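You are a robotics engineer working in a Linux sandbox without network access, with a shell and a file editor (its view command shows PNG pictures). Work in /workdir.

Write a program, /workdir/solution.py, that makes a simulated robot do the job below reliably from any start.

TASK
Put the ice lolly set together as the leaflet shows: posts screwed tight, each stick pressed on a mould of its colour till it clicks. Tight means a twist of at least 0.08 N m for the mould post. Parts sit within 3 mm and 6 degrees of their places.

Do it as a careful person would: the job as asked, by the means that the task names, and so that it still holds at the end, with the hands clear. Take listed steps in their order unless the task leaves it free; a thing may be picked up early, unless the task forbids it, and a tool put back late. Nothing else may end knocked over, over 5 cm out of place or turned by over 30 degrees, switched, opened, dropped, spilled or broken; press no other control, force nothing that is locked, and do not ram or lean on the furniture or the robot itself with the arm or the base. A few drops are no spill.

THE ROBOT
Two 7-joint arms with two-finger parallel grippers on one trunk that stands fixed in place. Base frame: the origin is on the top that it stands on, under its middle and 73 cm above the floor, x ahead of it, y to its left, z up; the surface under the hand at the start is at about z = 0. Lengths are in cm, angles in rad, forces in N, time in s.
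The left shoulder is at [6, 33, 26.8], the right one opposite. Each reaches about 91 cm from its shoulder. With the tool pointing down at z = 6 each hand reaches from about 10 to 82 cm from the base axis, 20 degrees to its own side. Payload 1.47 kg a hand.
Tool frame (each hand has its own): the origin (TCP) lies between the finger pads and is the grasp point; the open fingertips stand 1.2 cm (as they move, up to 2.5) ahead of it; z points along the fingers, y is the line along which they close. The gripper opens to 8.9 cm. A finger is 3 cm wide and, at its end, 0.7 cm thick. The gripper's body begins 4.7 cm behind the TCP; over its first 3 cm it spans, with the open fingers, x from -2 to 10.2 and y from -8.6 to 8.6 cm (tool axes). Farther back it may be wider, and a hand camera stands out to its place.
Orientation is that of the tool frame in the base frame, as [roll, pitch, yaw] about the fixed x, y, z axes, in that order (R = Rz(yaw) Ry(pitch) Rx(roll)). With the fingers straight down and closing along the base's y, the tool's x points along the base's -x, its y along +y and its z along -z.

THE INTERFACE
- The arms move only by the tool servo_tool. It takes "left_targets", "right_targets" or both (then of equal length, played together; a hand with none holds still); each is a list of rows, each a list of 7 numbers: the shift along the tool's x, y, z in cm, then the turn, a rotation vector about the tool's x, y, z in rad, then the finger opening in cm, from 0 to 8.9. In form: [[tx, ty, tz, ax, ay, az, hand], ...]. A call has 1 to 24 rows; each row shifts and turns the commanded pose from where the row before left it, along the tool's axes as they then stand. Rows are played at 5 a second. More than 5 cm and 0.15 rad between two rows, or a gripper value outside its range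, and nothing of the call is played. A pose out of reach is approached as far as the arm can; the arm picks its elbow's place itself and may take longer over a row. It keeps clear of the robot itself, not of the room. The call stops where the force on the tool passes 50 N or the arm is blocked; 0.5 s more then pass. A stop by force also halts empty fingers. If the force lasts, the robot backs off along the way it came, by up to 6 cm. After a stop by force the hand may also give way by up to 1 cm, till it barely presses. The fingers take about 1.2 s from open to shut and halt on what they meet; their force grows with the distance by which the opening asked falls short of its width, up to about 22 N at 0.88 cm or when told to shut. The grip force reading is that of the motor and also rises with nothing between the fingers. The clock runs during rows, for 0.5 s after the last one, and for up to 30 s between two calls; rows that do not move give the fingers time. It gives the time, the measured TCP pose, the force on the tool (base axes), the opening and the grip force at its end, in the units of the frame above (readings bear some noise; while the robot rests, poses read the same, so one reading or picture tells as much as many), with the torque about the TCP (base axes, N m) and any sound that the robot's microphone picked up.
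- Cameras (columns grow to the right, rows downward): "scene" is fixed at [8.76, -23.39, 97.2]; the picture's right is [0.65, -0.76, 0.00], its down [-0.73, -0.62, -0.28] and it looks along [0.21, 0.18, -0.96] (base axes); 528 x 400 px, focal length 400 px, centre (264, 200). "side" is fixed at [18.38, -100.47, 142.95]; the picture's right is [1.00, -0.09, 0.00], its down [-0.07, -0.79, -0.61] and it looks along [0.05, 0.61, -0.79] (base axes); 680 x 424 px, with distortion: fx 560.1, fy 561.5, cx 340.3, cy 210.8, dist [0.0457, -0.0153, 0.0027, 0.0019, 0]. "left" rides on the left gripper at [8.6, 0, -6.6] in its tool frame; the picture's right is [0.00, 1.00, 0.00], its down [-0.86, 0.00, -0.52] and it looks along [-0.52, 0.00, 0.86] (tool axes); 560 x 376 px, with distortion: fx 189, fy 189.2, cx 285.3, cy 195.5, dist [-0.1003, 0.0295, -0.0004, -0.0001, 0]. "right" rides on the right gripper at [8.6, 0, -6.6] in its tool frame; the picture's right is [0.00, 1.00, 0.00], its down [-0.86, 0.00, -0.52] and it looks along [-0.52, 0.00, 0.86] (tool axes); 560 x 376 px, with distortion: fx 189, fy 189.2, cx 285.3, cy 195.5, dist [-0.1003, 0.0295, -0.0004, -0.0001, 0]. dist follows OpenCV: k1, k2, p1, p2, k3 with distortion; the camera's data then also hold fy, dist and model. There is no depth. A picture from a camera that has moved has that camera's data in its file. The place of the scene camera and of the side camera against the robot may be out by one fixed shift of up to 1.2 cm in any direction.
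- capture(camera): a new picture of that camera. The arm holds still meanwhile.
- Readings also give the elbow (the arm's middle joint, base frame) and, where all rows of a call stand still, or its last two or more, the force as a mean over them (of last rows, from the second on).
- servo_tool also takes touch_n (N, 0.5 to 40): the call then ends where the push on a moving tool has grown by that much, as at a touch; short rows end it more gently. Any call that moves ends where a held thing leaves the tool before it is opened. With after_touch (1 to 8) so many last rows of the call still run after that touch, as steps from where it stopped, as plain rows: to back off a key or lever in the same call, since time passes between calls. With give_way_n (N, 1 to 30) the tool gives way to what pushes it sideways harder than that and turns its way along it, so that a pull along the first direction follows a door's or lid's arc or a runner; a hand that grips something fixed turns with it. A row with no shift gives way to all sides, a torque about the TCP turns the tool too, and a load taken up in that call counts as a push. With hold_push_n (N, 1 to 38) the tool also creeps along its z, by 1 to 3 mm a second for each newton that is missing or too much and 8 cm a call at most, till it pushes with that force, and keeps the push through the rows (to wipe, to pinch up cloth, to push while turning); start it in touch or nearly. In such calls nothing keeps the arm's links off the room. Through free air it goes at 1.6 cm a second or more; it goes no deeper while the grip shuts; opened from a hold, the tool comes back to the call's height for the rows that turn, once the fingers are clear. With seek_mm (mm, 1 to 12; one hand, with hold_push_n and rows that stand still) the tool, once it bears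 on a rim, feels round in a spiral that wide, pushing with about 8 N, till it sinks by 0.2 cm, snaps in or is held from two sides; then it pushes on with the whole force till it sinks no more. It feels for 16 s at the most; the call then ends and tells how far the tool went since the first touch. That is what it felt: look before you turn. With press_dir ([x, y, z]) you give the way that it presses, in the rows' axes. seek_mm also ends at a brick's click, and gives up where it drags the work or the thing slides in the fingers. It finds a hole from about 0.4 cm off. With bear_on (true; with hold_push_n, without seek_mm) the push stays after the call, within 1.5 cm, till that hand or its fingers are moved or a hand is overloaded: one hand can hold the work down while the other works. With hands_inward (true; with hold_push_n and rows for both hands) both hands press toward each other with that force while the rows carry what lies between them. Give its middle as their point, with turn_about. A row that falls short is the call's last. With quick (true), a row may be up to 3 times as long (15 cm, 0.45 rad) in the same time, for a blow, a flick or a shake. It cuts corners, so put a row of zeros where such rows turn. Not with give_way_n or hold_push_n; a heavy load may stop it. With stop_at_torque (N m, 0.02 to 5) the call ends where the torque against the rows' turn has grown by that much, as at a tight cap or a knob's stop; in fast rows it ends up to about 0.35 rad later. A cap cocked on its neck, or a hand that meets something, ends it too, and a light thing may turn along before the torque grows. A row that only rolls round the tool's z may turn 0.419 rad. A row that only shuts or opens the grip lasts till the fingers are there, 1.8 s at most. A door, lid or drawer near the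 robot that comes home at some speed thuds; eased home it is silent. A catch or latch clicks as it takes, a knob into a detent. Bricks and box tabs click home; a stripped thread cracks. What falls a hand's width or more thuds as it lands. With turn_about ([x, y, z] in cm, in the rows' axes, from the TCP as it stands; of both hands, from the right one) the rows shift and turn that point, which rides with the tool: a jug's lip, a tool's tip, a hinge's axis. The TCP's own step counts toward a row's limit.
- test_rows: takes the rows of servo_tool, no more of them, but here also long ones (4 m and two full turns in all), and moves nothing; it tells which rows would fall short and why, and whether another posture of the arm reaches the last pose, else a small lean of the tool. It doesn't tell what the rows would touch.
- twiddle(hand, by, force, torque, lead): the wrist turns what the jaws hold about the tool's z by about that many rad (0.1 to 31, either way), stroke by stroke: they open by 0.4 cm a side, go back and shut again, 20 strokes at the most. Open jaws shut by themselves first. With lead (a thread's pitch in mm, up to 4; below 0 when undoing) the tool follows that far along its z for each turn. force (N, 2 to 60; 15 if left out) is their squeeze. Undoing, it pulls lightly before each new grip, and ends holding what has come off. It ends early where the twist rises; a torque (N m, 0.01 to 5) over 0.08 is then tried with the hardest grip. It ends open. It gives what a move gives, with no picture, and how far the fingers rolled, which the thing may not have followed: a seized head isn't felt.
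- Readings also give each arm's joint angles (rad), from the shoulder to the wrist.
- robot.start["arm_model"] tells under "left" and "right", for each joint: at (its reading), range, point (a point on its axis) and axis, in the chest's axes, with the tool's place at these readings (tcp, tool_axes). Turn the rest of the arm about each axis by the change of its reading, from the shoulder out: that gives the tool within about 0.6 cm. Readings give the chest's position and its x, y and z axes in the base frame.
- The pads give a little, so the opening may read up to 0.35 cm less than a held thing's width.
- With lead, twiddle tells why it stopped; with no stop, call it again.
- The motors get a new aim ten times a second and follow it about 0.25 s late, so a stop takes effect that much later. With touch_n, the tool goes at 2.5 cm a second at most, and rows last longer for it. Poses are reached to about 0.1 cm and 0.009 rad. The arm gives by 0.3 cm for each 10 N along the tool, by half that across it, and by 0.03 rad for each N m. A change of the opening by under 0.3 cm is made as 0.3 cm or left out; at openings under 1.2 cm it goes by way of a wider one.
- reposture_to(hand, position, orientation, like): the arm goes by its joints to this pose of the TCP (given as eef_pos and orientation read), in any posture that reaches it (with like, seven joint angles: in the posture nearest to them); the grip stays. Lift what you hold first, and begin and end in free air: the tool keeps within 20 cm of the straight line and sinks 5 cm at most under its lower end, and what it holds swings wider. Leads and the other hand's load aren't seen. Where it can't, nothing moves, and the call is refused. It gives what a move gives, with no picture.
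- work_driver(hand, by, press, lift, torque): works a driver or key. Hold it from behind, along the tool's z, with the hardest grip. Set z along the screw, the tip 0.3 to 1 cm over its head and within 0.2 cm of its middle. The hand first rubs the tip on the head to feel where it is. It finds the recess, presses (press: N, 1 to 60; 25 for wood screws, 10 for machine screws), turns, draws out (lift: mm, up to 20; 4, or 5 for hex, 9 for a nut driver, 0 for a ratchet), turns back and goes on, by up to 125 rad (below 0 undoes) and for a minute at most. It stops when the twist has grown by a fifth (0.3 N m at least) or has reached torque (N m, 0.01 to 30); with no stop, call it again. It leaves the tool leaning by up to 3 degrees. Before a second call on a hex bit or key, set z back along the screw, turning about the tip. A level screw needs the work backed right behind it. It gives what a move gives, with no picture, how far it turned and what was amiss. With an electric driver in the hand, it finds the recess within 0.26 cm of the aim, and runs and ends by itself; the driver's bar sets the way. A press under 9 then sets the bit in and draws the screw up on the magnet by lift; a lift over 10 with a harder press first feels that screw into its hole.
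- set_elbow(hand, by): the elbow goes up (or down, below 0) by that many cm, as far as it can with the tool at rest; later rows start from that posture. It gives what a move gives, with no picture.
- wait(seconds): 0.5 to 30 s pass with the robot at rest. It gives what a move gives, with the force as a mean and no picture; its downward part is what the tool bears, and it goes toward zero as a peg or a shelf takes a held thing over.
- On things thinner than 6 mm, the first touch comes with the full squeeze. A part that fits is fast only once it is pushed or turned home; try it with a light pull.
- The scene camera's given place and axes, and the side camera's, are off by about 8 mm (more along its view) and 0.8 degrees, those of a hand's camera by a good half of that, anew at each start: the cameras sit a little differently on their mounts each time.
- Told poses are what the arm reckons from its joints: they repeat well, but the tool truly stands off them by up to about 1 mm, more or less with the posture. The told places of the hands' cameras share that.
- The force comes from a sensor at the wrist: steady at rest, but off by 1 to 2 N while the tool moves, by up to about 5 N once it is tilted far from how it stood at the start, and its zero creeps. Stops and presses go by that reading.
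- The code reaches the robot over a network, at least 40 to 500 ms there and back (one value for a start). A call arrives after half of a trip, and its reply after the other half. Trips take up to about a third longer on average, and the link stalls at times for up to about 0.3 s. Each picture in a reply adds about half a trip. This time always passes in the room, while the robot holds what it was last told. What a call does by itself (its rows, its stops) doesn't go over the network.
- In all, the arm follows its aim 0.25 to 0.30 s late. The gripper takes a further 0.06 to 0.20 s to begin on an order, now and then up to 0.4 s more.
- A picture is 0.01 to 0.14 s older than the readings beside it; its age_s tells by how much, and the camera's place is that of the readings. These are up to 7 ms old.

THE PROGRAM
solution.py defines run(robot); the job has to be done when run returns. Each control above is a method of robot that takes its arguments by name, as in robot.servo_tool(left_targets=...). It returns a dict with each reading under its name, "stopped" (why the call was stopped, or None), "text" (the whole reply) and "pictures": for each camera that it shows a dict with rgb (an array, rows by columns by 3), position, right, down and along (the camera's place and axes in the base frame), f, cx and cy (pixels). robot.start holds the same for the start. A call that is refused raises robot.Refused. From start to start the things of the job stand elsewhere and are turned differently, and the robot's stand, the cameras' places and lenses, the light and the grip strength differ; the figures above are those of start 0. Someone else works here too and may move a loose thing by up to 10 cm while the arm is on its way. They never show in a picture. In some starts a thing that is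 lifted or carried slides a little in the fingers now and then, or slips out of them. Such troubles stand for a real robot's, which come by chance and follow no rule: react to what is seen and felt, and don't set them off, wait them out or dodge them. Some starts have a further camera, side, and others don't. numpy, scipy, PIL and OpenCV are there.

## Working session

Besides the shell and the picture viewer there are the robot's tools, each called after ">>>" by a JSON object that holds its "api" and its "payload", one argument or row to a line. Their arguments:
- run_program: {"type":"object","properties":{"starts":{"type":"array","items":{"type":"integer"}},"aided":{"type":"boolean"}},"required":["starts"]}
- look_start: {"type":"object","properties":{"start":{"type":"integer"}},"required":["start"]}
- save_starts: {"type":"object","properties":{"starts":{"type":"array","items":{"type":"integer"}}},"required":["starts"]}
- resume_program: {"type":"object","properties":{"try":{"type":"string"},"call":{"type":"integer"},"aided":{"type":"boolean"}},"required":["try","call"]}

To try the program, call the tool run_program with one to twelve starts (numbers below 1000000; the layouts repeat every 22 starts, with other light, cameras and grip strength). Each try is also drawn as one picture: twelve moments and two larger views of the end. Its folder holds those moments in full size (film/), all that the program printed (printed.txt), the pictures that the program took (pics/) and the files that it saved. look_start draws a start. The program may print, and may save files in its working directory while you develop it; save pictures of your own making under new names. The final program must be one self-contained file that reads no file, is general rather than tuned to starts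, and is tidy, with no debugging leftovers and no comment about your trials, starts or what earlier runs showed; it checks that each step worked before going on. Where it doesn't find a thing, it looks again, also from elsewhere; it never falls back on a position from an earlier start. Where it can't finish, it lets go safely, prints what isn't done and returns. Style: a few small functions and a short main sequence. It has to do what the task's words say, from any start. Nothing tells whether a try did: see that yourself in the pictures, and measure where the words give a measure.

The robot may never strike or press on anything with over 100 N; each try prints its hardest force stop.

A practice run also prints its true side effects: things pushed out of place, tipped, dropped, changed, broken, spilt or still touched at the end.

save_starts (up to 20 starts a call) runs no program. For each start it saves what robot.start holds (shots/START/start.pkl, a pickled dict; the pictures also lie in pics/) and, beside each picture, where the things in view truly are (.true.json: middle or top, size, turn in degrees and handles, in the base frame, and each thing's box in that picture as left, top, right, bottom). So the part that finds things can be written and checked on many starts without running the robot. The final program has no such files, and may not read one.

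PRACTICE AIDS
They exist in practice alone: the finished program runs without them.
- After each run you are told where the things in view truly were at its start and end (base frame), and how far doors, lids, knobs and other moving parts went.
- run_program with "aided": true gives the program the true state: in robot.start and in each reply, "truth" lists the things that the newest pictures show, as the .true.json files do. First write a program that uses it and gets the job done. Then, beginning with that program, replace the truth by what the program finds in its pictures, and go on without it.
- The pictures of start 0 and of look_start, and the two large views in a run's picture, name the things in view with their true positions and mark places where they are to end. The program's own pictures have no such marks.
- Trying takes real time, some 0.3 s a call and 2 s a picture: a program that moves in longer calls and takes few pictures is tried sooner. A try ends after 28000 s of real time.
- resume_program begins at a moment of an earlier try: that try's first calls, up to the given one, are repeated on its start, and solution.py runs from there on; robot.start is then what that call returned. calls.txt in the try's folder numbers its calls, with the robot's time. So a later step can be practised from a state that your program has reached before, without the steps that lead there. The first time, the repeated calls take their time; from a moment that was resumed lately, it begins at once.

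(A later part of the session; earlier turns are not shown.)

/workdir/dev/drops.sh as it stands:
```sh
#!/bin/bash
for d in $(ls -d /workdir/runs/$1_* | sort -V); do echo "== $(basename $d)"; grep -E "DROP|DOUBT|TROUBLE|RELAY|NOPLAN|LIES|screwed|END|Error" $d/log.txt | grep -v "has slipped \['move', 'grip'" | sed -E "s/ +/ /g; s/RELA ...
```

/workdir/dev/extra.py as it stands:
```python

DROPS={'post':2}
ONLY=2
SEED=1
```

>>> {"api": "run_program", "payload": {
  "starts": [68,69,71,72,74,76,78,82],
  "aided": true
}}

```text
start 68: the program ran to its end; ended at 307 s after 172 calls; force stops 0; side effects: none; picture: runs/049_start68/film.png
truly, at the start (base frame, cm): mould base middle [22.7, -0.8, 1.0], turned -87.0 degrees; mould deck middle [39.0, -1.4, 2.2], turned -102.0 degrees; lolly mould middle [24.0, 23.2, 4.8], turned -97.0 degrees; lolly mould middle [31.0, 31.4, 4.8], turned -97.0 degrees; lolly mould middle [25.0, 32.2, 4.8], turned -97.0 degrees; lolly mould middle [35.9, 21.8, 4.8], turned -97.0 degrees; lolly mould middle [37.0, 30.7, 4.8], turned -97.0 degrees; lolly mould middle [29.9, 22.5, 4.8], turned -97.0 degrees; mould post middle [42.2, 15.1, 3.7], turned 124.0 degrees; mould post middle [47.3, -19.0, 3.7], turned 70.0 degrees; lolly stick middle [34.5, -22.0, 5.9], turned -103.0 degrees; lolly stick middle [26.6, -29.3, 5.9], turned -103.0 degrees; lolly stick middle [32.4, -30.7, 5.9], turned -103.0 degrees; lolly stick middle [22.9, -19.2, 5.9], turned -103.0 degrees; lolly stick middle [20.8, -27.9, 5.9], turned -103.0 degrees; lolly stick middle [28.7, -20.6, 5.9], turned -103.0 degrees
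truly, at the end (base frame, cm): mould base middle [22.7, -0.8, 1.0], turned -87.0 degrees; mould deck middle [39.0, -1.4, 2.2], turned -102.0 degrees; lolly mould middle [24.0, 23.2, 4.8], turned -97.0 degrees; lolly mould middle [31.0, 31.4, 4.8], turned -97.0 degrees; lolly mould middle [25.0, 32.2, 4.8], turned -97.0 degrees; lolly mould middle [35.9, 21.8, 4.8], turned -97.0 degrees; lolly mould middle [37.0, 30.7, 4.8], turned -97.0 degrees; lolly mould middle [29.9, 22.5, 4.8], turned -97.0 degrees; mould post middle [45.1, 19.4, 1.0], turned 130.0 degrees; mould post middle [47.3, -19.0, 3.7], turned 70.0 degrees; lolly stick middle [34.5, -22.0, 5.9], turned -103.0 degrees; lolly stick middle [26.6, -29.3, 5.9], turned -103.0 degrees; lolly stick middle [32.4, -30.7, 5.9], turned -103.0 degrees; lolly stick middle [22.9, -19.2, 5.9], turned -103.0 degrees; lolly stick middle [20.8, -27.9, 5.9], turned -103.0 degrees; lolly stick middle [28.7, -20.6, 5.9], turned -103.0 degrees
Stopped, as no hand can take the grey post to its place. Not in place: white deck, orange mould, orange mould, yellow mould, yellow mould, purple mould, purple mould, orange stick, orange stick, yellow stick, yellow stick, purple stick, purple stick, grey post, grey post

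start 69: the program ran to its end; ended at 502 s after 300 calls; force stops 0; side effects: none; picture: runs/049_start69/film.png
truly, at the start (base frame, cm): mould base middle [24.0, -10.3, 1.0], turned -87.0 degrees; mould deck middle [42.4, -12.9, 2.2], turned -92.0 degrees; lolly mould middle [19.6, 8.9, 4.8], turned -59.0 degrees; lolly mould middle [20.0, 19.7, 4.8], turned -59.0 degrees; lolly mould middle [14.9, 16.6, 4.8], turned -59.0 degrees; lolly mould middle [29.8, 15.2, 4.8], turned -59.0 degrees; lolly mould middle [25.1, 22.8, 4.8], turned -59.0 degrees; lolly mould middle [24.7, 12.0, 4.8], turned -59.0 degrees; mould post middle [38.6, 4.9, 3.7], turned 64.0 degrees; mould post middle [42.5, -34.3, 3.7], turned 69.0 degrees; lolly stick middle [32.6, -31.7, 5.9], turned -70.0 degrees; lolly stick middle [30.1, -42.2, 5.9], turned -70.0 degrees; lolly stick middle [35.7, -40.1, 5.9], turned -70.0 degrees; lolly stick middle [21.3, -35.9, 5.9], turned -70.0 degrees; lolly stick middle [24.5, -44.3, 5.9], turned -70.0 degrees; lolly stick middle [27.0, -33.8, 5.9], turned -70.0 degrees
truly, at the end (base frame, cm): mould base middle [24.7, -10.0, 1.0], turned -82.0 degrees; mould deck middle [42.4, -12.9, 2.2], turned -92.0 degrees; lolly mould middle [19.6, 8.9, 4.8], turned -59.0 degrees; lolly mould middle [20.0, 19.7, 4.8], turned -59.0 degrees; lolly mould middle [14.9, 16.6, 4.8], turned -59.0 degrees; lolly mould middle [29.8, 15.2, 4.8], turned -59.0 degrees; lolly mould middle [25.1, 22.8, 4.8], turned -59.0 degrees; lolly mould middle [24.7, 12.0, 4.8], turned -59.0 degrees; mould post middle [23.3, -0.2, 4.5], turned 14.0 degrees; mould post middle [26.0, -19.8, 4.5], turned 47.0 degrees; lolly stick middle [32.6, -31.7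, 5.9], turned -70.0 degrees; lolly stick middle [30.1, -42.2, 5.9], turned -70.0 degrees; lolly stick middle [35.7, -40.1, 5.9], turned -70.0 degrees; lolly stick middle [21.3, -35.9, 5.9], turned -70.0 degrees; lolly stick middle [24.5, -44.3, 5.9], turned -70.0 degrees; lolly stick middle [27.0, -33.8, 5.9], turned -70.0 degrees

start 71: the program ran to its end; ended at 418 s after 239 calls; force stops 0; side effects: none; picture: runs/049_start71/film.png
truly, at the start (base frame, cm): mould base middle [26.5, -20.7, 1.0], turned -94.0 degrees; mould deck middle [41.3, -19.6, 2.2], turned -91.0 degrees; lolly mould middle [19.0, -2.9, 4.8], turned -60.0 degrees; lolly mould middle [19.7, 7.9, 4.8], turned -60.0 degrees; lolly mould middle [14.5, 4.9, 4.8], turned -60.0 degrees; lolly mould middle [29.4, 3.2, 4.8], turned -60.0 degrees; lolly mould middle [24.8, 10.9, 4.8], turned -60.0 degrees; lolly mould middle [24.2, 0.1, 4.8], turned -60.0 degrees; mould post middle [45.4, -4.1, 3.7], turned 61.0 degrees; mould post middle [38.8, -45.8, 3.7], turned 58.0 degrees; lolly stick middle [28.6, -41.6, 5.9], turned -86.0 degrees; lolly stick middle [23.3, -51.0, 5.9], turned -86.0 degrees; lolly stick middle [29.3, -50.6, 5.9], turned -86.0 degrees; lolly stick middle [16.7, -42.4, 5.9], turned -86.0 degrees; lolly stick middle [17.3, -51.4, 5.9], turned -86.0 degrees; lolly stick middle [22.6, -42.0, 5.9], turned -86.0 degrees
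truly, at the end (base frame, cm): mould base middle [24.6, -17.7, 1.0], turned -107.0 degrees; mould deck middle [41.3, -19.6, 2.2], turned -91.0 degrees; lolly mould middle [19.0, -2.9, 4.8], turned -60.0 degrees; lolly mould middle [19.6, 7.9, 4.8], turned -60.0 degrees; lolly mould middle [14.5, 4.9, 4.8], turned -60.0 degrees; lolly mould middle [29.4, 3.2, 4.8], turned -60.0 degrees; lolly mould middle [24.8, 11.0, 4.8], turned -60.0 degrees; lolly mould middle [24.2, 0.2, 4.8], turned -60.0 degrees; mould post middle [36.4, -7.3, 0.9], turned -91.0 degrees; mould post middle [38.8, -45.8, 3.7], turned 58.0 degrees; lolly stick middle [28.6, -41.6, 5.9], turned -86.0 degrees; lolly stick middle [23.3, -51.0, 5.9], turned -86.0 degrees; lolly stick middle [29.3, -50.6, 5.9], turned -86.0 degrees; lolly stick middle [16.7, -42.4, 5.9], turned -86.0 degrees; lolly stick middle [17.3, -51.4, 5.9], turned -86.0 degrees; lolly stick middle [22.6, -42.0, 5.9], turned -86.0 degrees
Stopped, as the grey post is not in the fingers. Not in place: white deck, orange mould, orange mould, yellow mould, yellow mould, purple mould, purple mould, orange stick, orange stick, yellow stick, yellow stick, purple stick, purple stick, grey post, grey post

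start 72: the program ran to its end; ended at 453 s after 253 calls; force stops 0; side effects: none; picture: runs/049_start72/film.png
truly, at the start (base frame, cm): mould base middle [29.3, -23.4, 1.0], turned -90.0 degrees; mould deck middle [44.3, -22.8, 2.2], turned -94.0 degrees; lolly mould middle [24.0, -0.3, 4.8], turned -79.0 degrees; lolly mould middle [28.2, 9.7, 4.8], turned -79.0 degrees; lolly mould middle [22.3, 8.5, 4.8], turned -79.0 degrees; lolly mould middle [35.8, 2.0, 4.8], turned -79.0 degrees; lolly mould middle [34.1, 10.8, 4.8], turned -79.0 degrees; lolly mould middle [29.9, 0.8, 4.8], turned -79.0 degrees; mould post middle [48.9, -3.5, 3.7], turned 81.0 degrees; mould post middle [46.3, -39.3, 3.7], turned 93.0 degrees; lolly stick middle [25.8, -41.0, 5.9], turned -63.0 degrees; lolly stick middle [24.5, -51.7, 5.9], turned -63.0 degrees; lolly stick middle [29.9, -49.0, 5.9], turned -63.0 degrees; lolly stick middle [15.1, -46.4, 5.9], turned -63.0 degrees; lolly stick middle [19.2, -54.4, 5.9], turned -63.0 degrees; lolly stick middle [20.5, -43.7, 5.9], turned -63.0 degrees
truly, at the end (base frame, cm): mould base middle [29.0, -23.1, 1.0], turned -104.0 degrees; mould deck middle [44.3, -22.8, 2.2], turned -94.0 degrees; lolly mould middle [24.0, -0.3, 4.8], turned -79.0 degrees; lolly mould middle [28.2, 9.7, 4.8], turned -79.0 degrees; lolly mould middle [22.3, 8.5, 4.8], turned -79.0 degrees; lolly mould middle [35.8, 2.0, 4.8], turned -79.0 degrees; lolly mould middle [34.1, 10.8, 4.8], turned -79.0 degrees; lolly mould middle [29.9, 0.8, 4.8], turned -79.0 degrees; mould post middle [31.4, -13.5, 4.5], turned 84.0 degrees; mould post middle [26.7, -32.7, 4.5], turned 112.0 degrees; lolly stick middle [25.8, -41.0,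 5.9], turned -63.0 degrees; lolly stick middle [24.5, -51.7, 5.9], turned -63.0 degrees; lolly stick middle [29.9, -49.0, 5.9], turned -63.0 degrees; lolly stick middle [15.1, -46.4, 5.9], turned -63.0 degrees; lolly stick middle [19.2, -54.4, 5.9], turned -63.0 degrees; lolly stick middle [20.5, -43.7, 5.9], turned -63.0 degrees

start 74: the program ran to its end; ended at 348 s after 180 calls; force stops 0; side effects: none; picture: runs/049_start74/film.png
truly, at the start (base frame, cm): mould base middle [24.3, -32.7, 1.0], turned -102.0 degrees; mould deck middle [43.3, -31.0, 2.2], turned -91.0 degrees; lolly mould middle [18.6, -9.6, 4.8], turned -102.0 degrees; lolly mould middle [26.4, -2.1, 4.8], turned -102.0 degrees; lolly mould middle [20.5, -0.8, 4.8], turned -102.0 degrees; lolly mould middle [30.3, -12.2, 4.8], turned -102.0 degrees; lolly mould middle [32.2, -3.4, 4.8], turned -102.0 degrees; lolly mould middle [24.4, -10.9, 4.8], turned -102.0 degrees; mould post middle [40.9, -6.8, 3.7], turned 66.0 degrees; mould post middle [47.4, -46.9, 3.7], turned 87.0 degrees; lolly stick middle [26.1, -52.2, 5.9], turned -96.0 degrees; lolly stick middle [19.2, -60.6, 5.9], turned -96.0 degrees; lolly stick middle [25.2, -61.1, 5.9], turned -96.0 degrees; lolly stick middle [14.2, -51.0, 5.9], turned -96.0 degrees; lolly stick middle [13.3, -60.0, 5.9], turned -96.0 degrees; lolly stick middle [20.1, -51.6, 5.9], turned -96.0 degrees
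truly, at the end (base frame, cm): mould base middle [25.1, -32.7, 1.0], turned -98.0 degrees; mould deck middle [43.3, -31.0, 2.2], turned -91.0 degrees; lolly mould middle [18.6, -9.6, 4.8], turned -102.0 degrees; lolly mould middle [26.4, -2.1, 4.8], turned -102.0 degrees; lolly mould middle [20.5, -0.8, 4.8], turned -102.0 degrees; lolly mould middle [30.3, -12.2, 4.8], turned -102.0 degrees; lolly mould middle [32.2, -3.4, 4.8], turned -102.0 degrees; lolly mould middle [24.4, -10.9, 4.8], turned -102.0 degrees; mould post middle [36.8, -23.8, 1.0], turned -171.0 degrees; mould post middle [47.4, -46.9, 3.7], turned 87.0 degrees; lolly stick middle [26.1, -52.2, 5.9], turned -96.0 degrees; lolly stick middle [19.2, -60.6, 5.9], turned -96.0 degrees; lolly stick middle [25.2, -61.1, 5.9], turned -96.0 degrees; lolly stick middle [14.2, -51.0, 5.9], turned -96.0 degrees; lolly stick middle [13.3, -60.0, 5.9], turned -96.0 degrees; lolly stick middle [20.1, -51.6, 5.9], turned -96.0 degrees
Stopped, as no hand can take the grey post to its place. Not in place: white deck, orange mould, orange mould, yellow mould, yellow mould, purple mould, purple mould, orange stick, orange stick, yellow stick, yellow stick, purple stick, purple stick, grey post, grey post

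start 76: the program ran to its end; ended at 327 s after 211 calls; force stops 0; side effects: none; picture: runs/049_start76/film.png
truly, at the start (base frame, cm): mould base middle [22.5, -35.3, 1.0], turned -94.0 degrees; mould deck middle [37.3, -36.0, 2.2], turned -87.0 degrees; lolly mould middle [15.7, -16.1, 4.8], turned -88.0 degrees; lolly mould middle [21.3, -6.9, 4.8], turned -88.0 degrees; lolly mould middle [15.3, -7.1, 4.8], turned -88.0 degrees; lolly mould middle [27.7, -15.6, 4.8], turned -88.0 degrees; lolly mould middle [27.3, -6.6, 4.8], turned -88.0 degrees; lolly mould middle [21.7, -15.9, 4.8], turned -88.0 degrees; mould post middle [39.5, -15.7, 3.7], turned 108.0 degrees; mould post middle [35.6, -56.0, 3.7], turned 92.0 degrees; lolly stick middle [17.0, -55.3, 5.9], turned -98.0 degrees; lolly stick middle [9.9, -63.4, 5.9], turned -98.0 degrees; lolly stick middle [15.8, -64.2, 5.9], turned -98.0 degrees; lolly stick middle [5.1, -53.7, 5.9], turned -98.0 degrees; lolly stick middle [4.0, -62.6, 5.9], turned -98.0 degrees; lolly stick middle [11.1, -54.5, 5.9], turned -98.0 degrees
truly, at the end (base frame, cm): mould base middle [25.5, -33.9, 1.0], turned -85.0 degrees; mould deck middle [37.3, -36.0, 2.2], turned -87.0 degrees; lolly mould middle [15.7, -16.1, 4.8], turned -88.0 degrees; lolly mould middle [21.3, -6.9, 4.8], turned -88.0 degrees; lolly mould middle [15.3, -7.1, 4.8], turned -88.0 degrees; lolly mould middle [27.7, -15.6, 4.8], turned -88.0 degrees; lolly mould middle [27.3, -6.6, 4.8], turned -88.0 degrees; lolly mould middle [21.7, -15.9, 4.8], turned -88.0 degrees; mould post middle [24.7, -24.0, 4.5], turned 98.0 degrees; mould post middle [26.4, -43.8, 4.5], turned 87.0 degrees; lolly stick middle [17.0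, -55.3, 5.9], turned -98.0 degrees; lolly stick middle [9.9, -63.4, 5.9], turned -98.0 degrees; lolly stick middle [15.8, -64.2, 5.9], turned -98.0 degrees; lolly stick middle [5.1, -53.7, 5.9], turned -98.0 degrees; lolly stick middle [4.0, -62.6, 5.9], turned -98.0 degrees; lolly stick middle [11.1, -54.5, 5.9], turned -98.0 degrees

start 78: the program ran to its end; ended at 774 s after 387 calls; force stops 0; side effects: none; picture: runs/049_start78/film.png
truly, at the start (base frame, cm): mould base middle [23.2, -33.7, 1.0], turned -60.0 degrees; mould deck middle [41.5, -29.1, 2.2], turned -92.0 degrees; lolly mould middle [15.6, -6.2, 4.8], turned -99.0 degrees; lolly mould middle [23.0, 1.7, 4.8], turned -99.0 degrees; lolly mould middle [17.0, 2.6, 4.8], turned -99.0 degrees; lolly mould middle [27.4, -8.2, 4.8], turned -99.0 degrees; lolly mould middle [28.9, 0.7, 4.8], turned -99.0 degrees; lolly mould middle [21.5, -7.2, 4.8], turned -99.0 degrees; mould post middle [43.9, -14.0, 3.7], turned 89.0 degrees; mould post middle [41.7, -46.2, 3.7], turned 59.0 degrees; lolly stick middle [23.1, -53.7, 5.9], turned -84.0 degrees; lolly stick middle [18.1, -63.2, 5.9], turned -84.0 degrees; lolly stick middle [24.1, -62.6, 5.9], turned -84.0 degrees; lolly stick middle [11.2, -54.9, 5.9], turned -84.0 degrees; lolly stick middle [12.1, -63.8, 5.9], turned -84.0 degrees; lolly stick middle [17.2, -54.3, 5.9], turned -84.0 degrees
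truly, at the end (base frame, cm): mould base middle [26.4, -33.0, 1.0], turned -70.0 degrees; mould deck middle [41.5, -29.2, 2.2], turned -92.0 degrees; lolly mould middle [15.6, -6.2, 4.8], turned -99.0 degrees; lolly mould middle [23.0, 1.7, 4.8], turned -99.0 degrees; lolly mould middle [17.0, 2.6, 4.8], turned -99.0 degrees; lolly mould middle [27.4, -8.2, 4.8], turned -99.0 degrees; lolly mould middle [28.9, 0.7, 4.8], turned -99.0 degrees; lolly mould middle [21.5, -7.2, 4.8], turned -99.0 degrees; mould post middle [23.0, -23.7, 4.5], turned -77.0 degrees; mould post middle [29.7, -42.3, 4.5], turned -12.0 degrees; lolly stick middle [23.1, -53.7, 5.9], turned -84.0 degrees; lolly stick middle [18.1, -63.2, 5.9], turned -84.0 degrees; lolly stick middle [24.1, -62.6, 5.9], turned -84.0 degrees; lolly stick middle [11.2, -54.9, 5.9], turned -84.0 degrees; lolly stick middle [12.1, -63.8, 5.9], turned -84.0 degrees; lolly stick middle [17.2, -54.3, 5.9], turned -84.0 degrees

start 82: the program ran to its end; ended at 448 s after 266 calls; force stops 0; side effects: none; picture: runs/049_start82/film.png
truly, at the start (base frame, cm): mould base middle [21.8, -10.2, 1.0], turned -82.0 degrees; mould deck middle [38.3, -9.5, 2.2], turned -94.0 degrees; lolly mould middle [13.7, 11.6, 4.8], turned -87.0 degrees; lolly mould middle [19.2, 20.9, 4.8], turned -87.0 degrees; lolly mould middle [13.2, 20.5, 4.8], turned -87.0 degrees; lolly mould middle [25.7, 12.2, 4.8], turned -87.0 degrees; lolly mould middle [25.2, 21.2, 4.8], turned -87.0 degrees; lolly mould middle [19.7, 11.9, 4.8], turned -87.0 degrees; mould post middle [46.4, 8.7, 3.7], turned 109.0 degrees; mould post middle [43.2, -32.5, 3.7], turned 94.0 degrees; lolly stick middle [30.3, -29.1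, 5.9], turned -77.0 degrees; lolly stick middle [26.4, -39.2, 5.9], turned -77.0 degrees; lolly stick middle [32.2, -37.9, 5.9], turned -77.0 degrees; lolly stick middle [18.6, -31.7, 5.9], turned -77.0 degrees; lolly stick middle [20.5, -40.5, 5.9], turned -77.0 degrees; lolly stick middle [24.4, -30.4, 5.9], turned -77.0 degrees
truly, at the end (base frame, cm): mould base middle [23.4, -9.7, 1.0], turned -78.0 degrees; mould deck middle [38.3, -9.5, 2.2], turned -94.0 degrees; lolly mould middle [13.7, 11.6, 4.8], turned -87.0 degrees; lolly mould middle [19.2, 20.9, 4.8], turned -87.0 degrees; lolly mould middle [13.2, 20.5, 4.8], turned -87.0 degrees; lolly mould middle [25.7, 12.2, 4.8], turned -87.0 degrees; lolly mould middle [25.2, 21.2, 4.8], turned -87.0 degrees; lolly mould middle [19.7, 11.9, 4.8], turned -87.0 degrees; mould post middle [21.3, 0.0, 4.5], turned 158.0 degrees; mould post middle [25.5, -19.3, 4.5], turned 168.0 degrees; lolly stick middle [30.3, -29.1, 5.9], turned -77.0 degrees; lolly stick middle [26.4, -39.2, 5.9], turned -77.0 degrees; lolly stick middle [32.2, -37.9, 5.9], turned -77.0 degrees; lolly stick middle [18.6, -31.7, 5.9], turned -77.0 degrees; lolly stick middle [20.5, -40.5, 5.9], turned -77.0 degrees; lolly stick middle [24.4, -30.4, 5.9], turned -77.0 degrees
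```

```bash
cd /workdir; dev/drops.sh 049 560
```

```text
== 049_start68
 DROP 0.35 [32.01, 10.31, 11.07]| [45.1, 19.46, 0.91] 130 LIES| RELAY| NOPLAN16| NOPLAN6| TROUBLE 133.0 no hand can take the to its place ['attempt', 'mount', 'next_part', 'relay']| [45.11, 19.47, 0.89] 130 LIES| RELAY| NOPLAN16| NOPLAN6| TROUBLE 183.0 no hand can take the to its place ['attempt', 'mount', 'next_part', 'relay']| [45.07, 19.45, 0.89] 130 LIES| RELAY| NOPLAN16| NOPLAN6| TROUBLE 236.5 no hand can take the to its place ['attempt', 'mount', 'next_part', 'relay']| [45.1, 19.44, 0.91] 130 LIES| RELAY| NOPLAN16| NOPLAN6| TROUBLE 287.8 no hand ca
== 049_start69
 DROP 0.76 [23.22, -0.42, 10.4]| [24.1, -2.45, 1.43] -54 LIES| RELAY| DOUBT 29 BIG [-0.27, 0.04, -0.03, -0.32, 0.0]| screwed 18.78| DROP 0.32 [36.04, -26.09, 9.95]| [39.67, -31.17, 1.1] -149 LIES| RELAY| NOPLAN32| RELAY| screwed 18.91|END 501.6 cpu 36.44
== 049_start71
 DROP 0.52 [30.6, -9.16, 10.23]| [35.16, -8.22, 0.89] -97 LIES| RELAY| TROUBLE 173.3 the fingers met something on the way to the ['mount', 'next_part', 'relay', 'take']| [35.17, -8.22, 0.99] -97 LIES| RELAY| TROUBLE 249.8 the fingers met something on the way to the ['mount', 'next_part', 'relay', 'take']| [35.19, -8.23, 0.94] -97 LIES| RELAY| TROUBLE 324.4 the fingers met something on the way to the ['mount', 'next_part', 'relay', 'take']| [35.17, -8.21, 0.92] -97 LIES| RELAY| TROUBLE 403.8 the is not in the fingers ['next_part', 'relay', 'take', 'pinch'
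== 049_start72
 DROP 0.67 [29.36, -13.52, 10.35]| DROP 0.37 [33.52, -11.19, 9.12]| screwed 19.17| DOUBT 44 e [0.16, -0.08, -0.02, -0.27, 0.0]| screwed 18.83|END 452.4 cpu 27.25
== 049_start74
 DROP 0.73 [26.52, -22.95, 11.02]| [36.88, -23.87, 1.03] 9 LIES| RELAY| NOPLAN32| NOPLAN21| TROUBLE 154.4 no hand can take the to its place ['attempt', 'mount', 'next_part', 'relay']| [36.88, -23.88, 1.08] 9 LIES| RELAY| NOPLAN32| NOPLAN22| TROUBLE 212.4 no hand can take the to its place ['attempt', 'mount', 'next_part', 'relay']| [36.89, -23.87, 1.05] 9 LIES| RELAY| NOPLAN32| NOPLAN22| TROUBLE 266.8 no hand can take the to its place ['attempt', 'mount', 'next_part', 'relay']| [36.87, -23.88, 1.07] 9 LIES| RELAY| NOPLAN32| NOPLAN22| TROUBLE 324.5 no hand
== 049_start76
 DROP 0.97 [24.6, -23.7, 10.27]| screwed 18.81| screwed 18.87|END 327.2 cpu 16.04
== 049_start78
 DROP 0.63 [22.72, -23.34, 10.96]| [33.1, -22.59, 1.95] 73 LIES| RELAY| NOPLAN32| TROUBLE 219.3 the has slipped ['travel', 'move', 'play', 'servo']| [36.84, -9.92, 1.06] 93 LIES| RELAY| TROUBLE 304.6 the has slipped ['travel', 'move', 'play', 'servo']| [37.25, -9.91, 1.01] 92 LIES| RELAY| screwed 18.9| DROP 0.58 [29.77, -41.74, 10.36]| [34.04, -40.88, 1.82] -151 LIES| RELAY| screwed 18.83|END 772.7 cpu 55.48
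== 049_start82
 DROP 0.43 [29.01, 4.6, 11.08]| screwed 18.78| DROP 0.96 [24.53, -19.49, 10.37]| [26.72, -15.48, 1.46] -165 LIES| RELAY| screwed 18.84|END 447.4 cpu 27.35
```

```bash
cd /workdir; ls; ls src dev old; wc -l src/*; cat dev/build.sh dev/resume.sh dev/sum.sh dev/drops.sh
```

```text
__pycache__
dev
old
pics
runs
shots
solution.py
src
start0
v
dev:
build.sh
cam0.py
data.py
droplab.py
drops.sh
e1.py
e10.py
e11.py
e12.py
e13.py
e2.py
e3.py
e4.py
e5.py
e6.py
e7.py
e8.py
e9.py
extra.py
fake.py
kin0.py
lib0.py
mont.py
probe_post.py
probe_press.py
resume.sh
s1.py
s2.py
s3.py
s4.py
s5.py
s6.py
s7.py
shim.py
show.py
showp.py
sum.sh
surv.py
t1.py
t2.py
t3.py
t4.py
t5.py
t6.py
t7.py
tab.py
v1.py
v2.py
v3.py
v4.py
v5.py
v6.py
v7.py
v8.py
v9.py
vis.py
w1.py
w10.py
w11.py
w2.py
w3.py
w4.py
w5.py
w6.py
w7.py
w8.py
w9.py
watch.py

old:
src_030
src_046

src:
a_base.py
b_vision.py
c_plan.py
d_bench.py
e_job.py
  274 src/a_base.py
  215 src/b_vision.py
   70 src/c_plan.py
  265 src/d_bench.py
  355 src/e_job.py
 1179 total
#!/bin/bash
# usage: build.sh [extra files appended after the program]
cd /workdir; cat src/a_base.py src/b_vision.py src/c_plan.py src/d_bench.py src/e_job.py "$@" > solution.py; python -m py_compile solution.py && wc -l solution.py
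#!/bin/bash
# dev/resume.sh <run folder> <call> [python lines]: builds solution.py with that saved state
cd /workdir
python3 - "$@" <<'PY'
import sys,base64
open('dev/extra.py','w').write('\n'+(f"STATE={base64.b64encode(open(f'runs/{sys.argv[1]}/state_{sys.argv[2]}.pkl','rb').read())!r}\n" if sys.argv[1]!='-' else '')+'\n'.join(sys.argv[3:])+'\n')
PY
dev/build.sh dev/shim.py dev/extra.py
#!/bin/bash
# short digest of a run's logs
for d in $(ls -d /workdir/runs/$1_* | sort -V); do echo "== $(basename $d) seeks $(grep -c SEEK $d/log.txt) tests $(grep -c TEST $d/log.txt) snaps $(grep -c 'HEARD.*snap' $d/log.txt) big $(grep -v calibrate $d/log.txt | grep -c BIG) screwed $(grep screwed $d/log.txt | awk '{print $2}' | paste -sd,) $(grep END $d/log.txt | cut -c1-70)"
grep -E "TROUBLE|DOUBT|REFUSED|STOP|HEARD|Error|LIES" $d/log.txt | grep -v -e "set_elbow reach" -e "heard: snap" | cut -c1-170 | head -${2:-8}; done
#!/bin/bash
for d in $(ls -d /workdir/runs/$1_* | sort -V); do echo "== $(basename $d)"; grep -E "DROP|DOUBT|TROUBLE|RELAY|NOPLAN|LIES|screwed|END|Error" $d/log.txt | grep -v "has slipped \['move', 'grip'" | sed -E "s/ +/ /g; s/RELAY.*/RELAY/; s/NOPLAN.* ([0-9]+)$/NOPLAN\1/; s/END ([0-9.]+) cpu ([0-9.]+).*/END \1 cpu \2/; s/grey post //" | cut -c1-110 | paste -sd'|' | cut -c1-${2:-700}; done
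```

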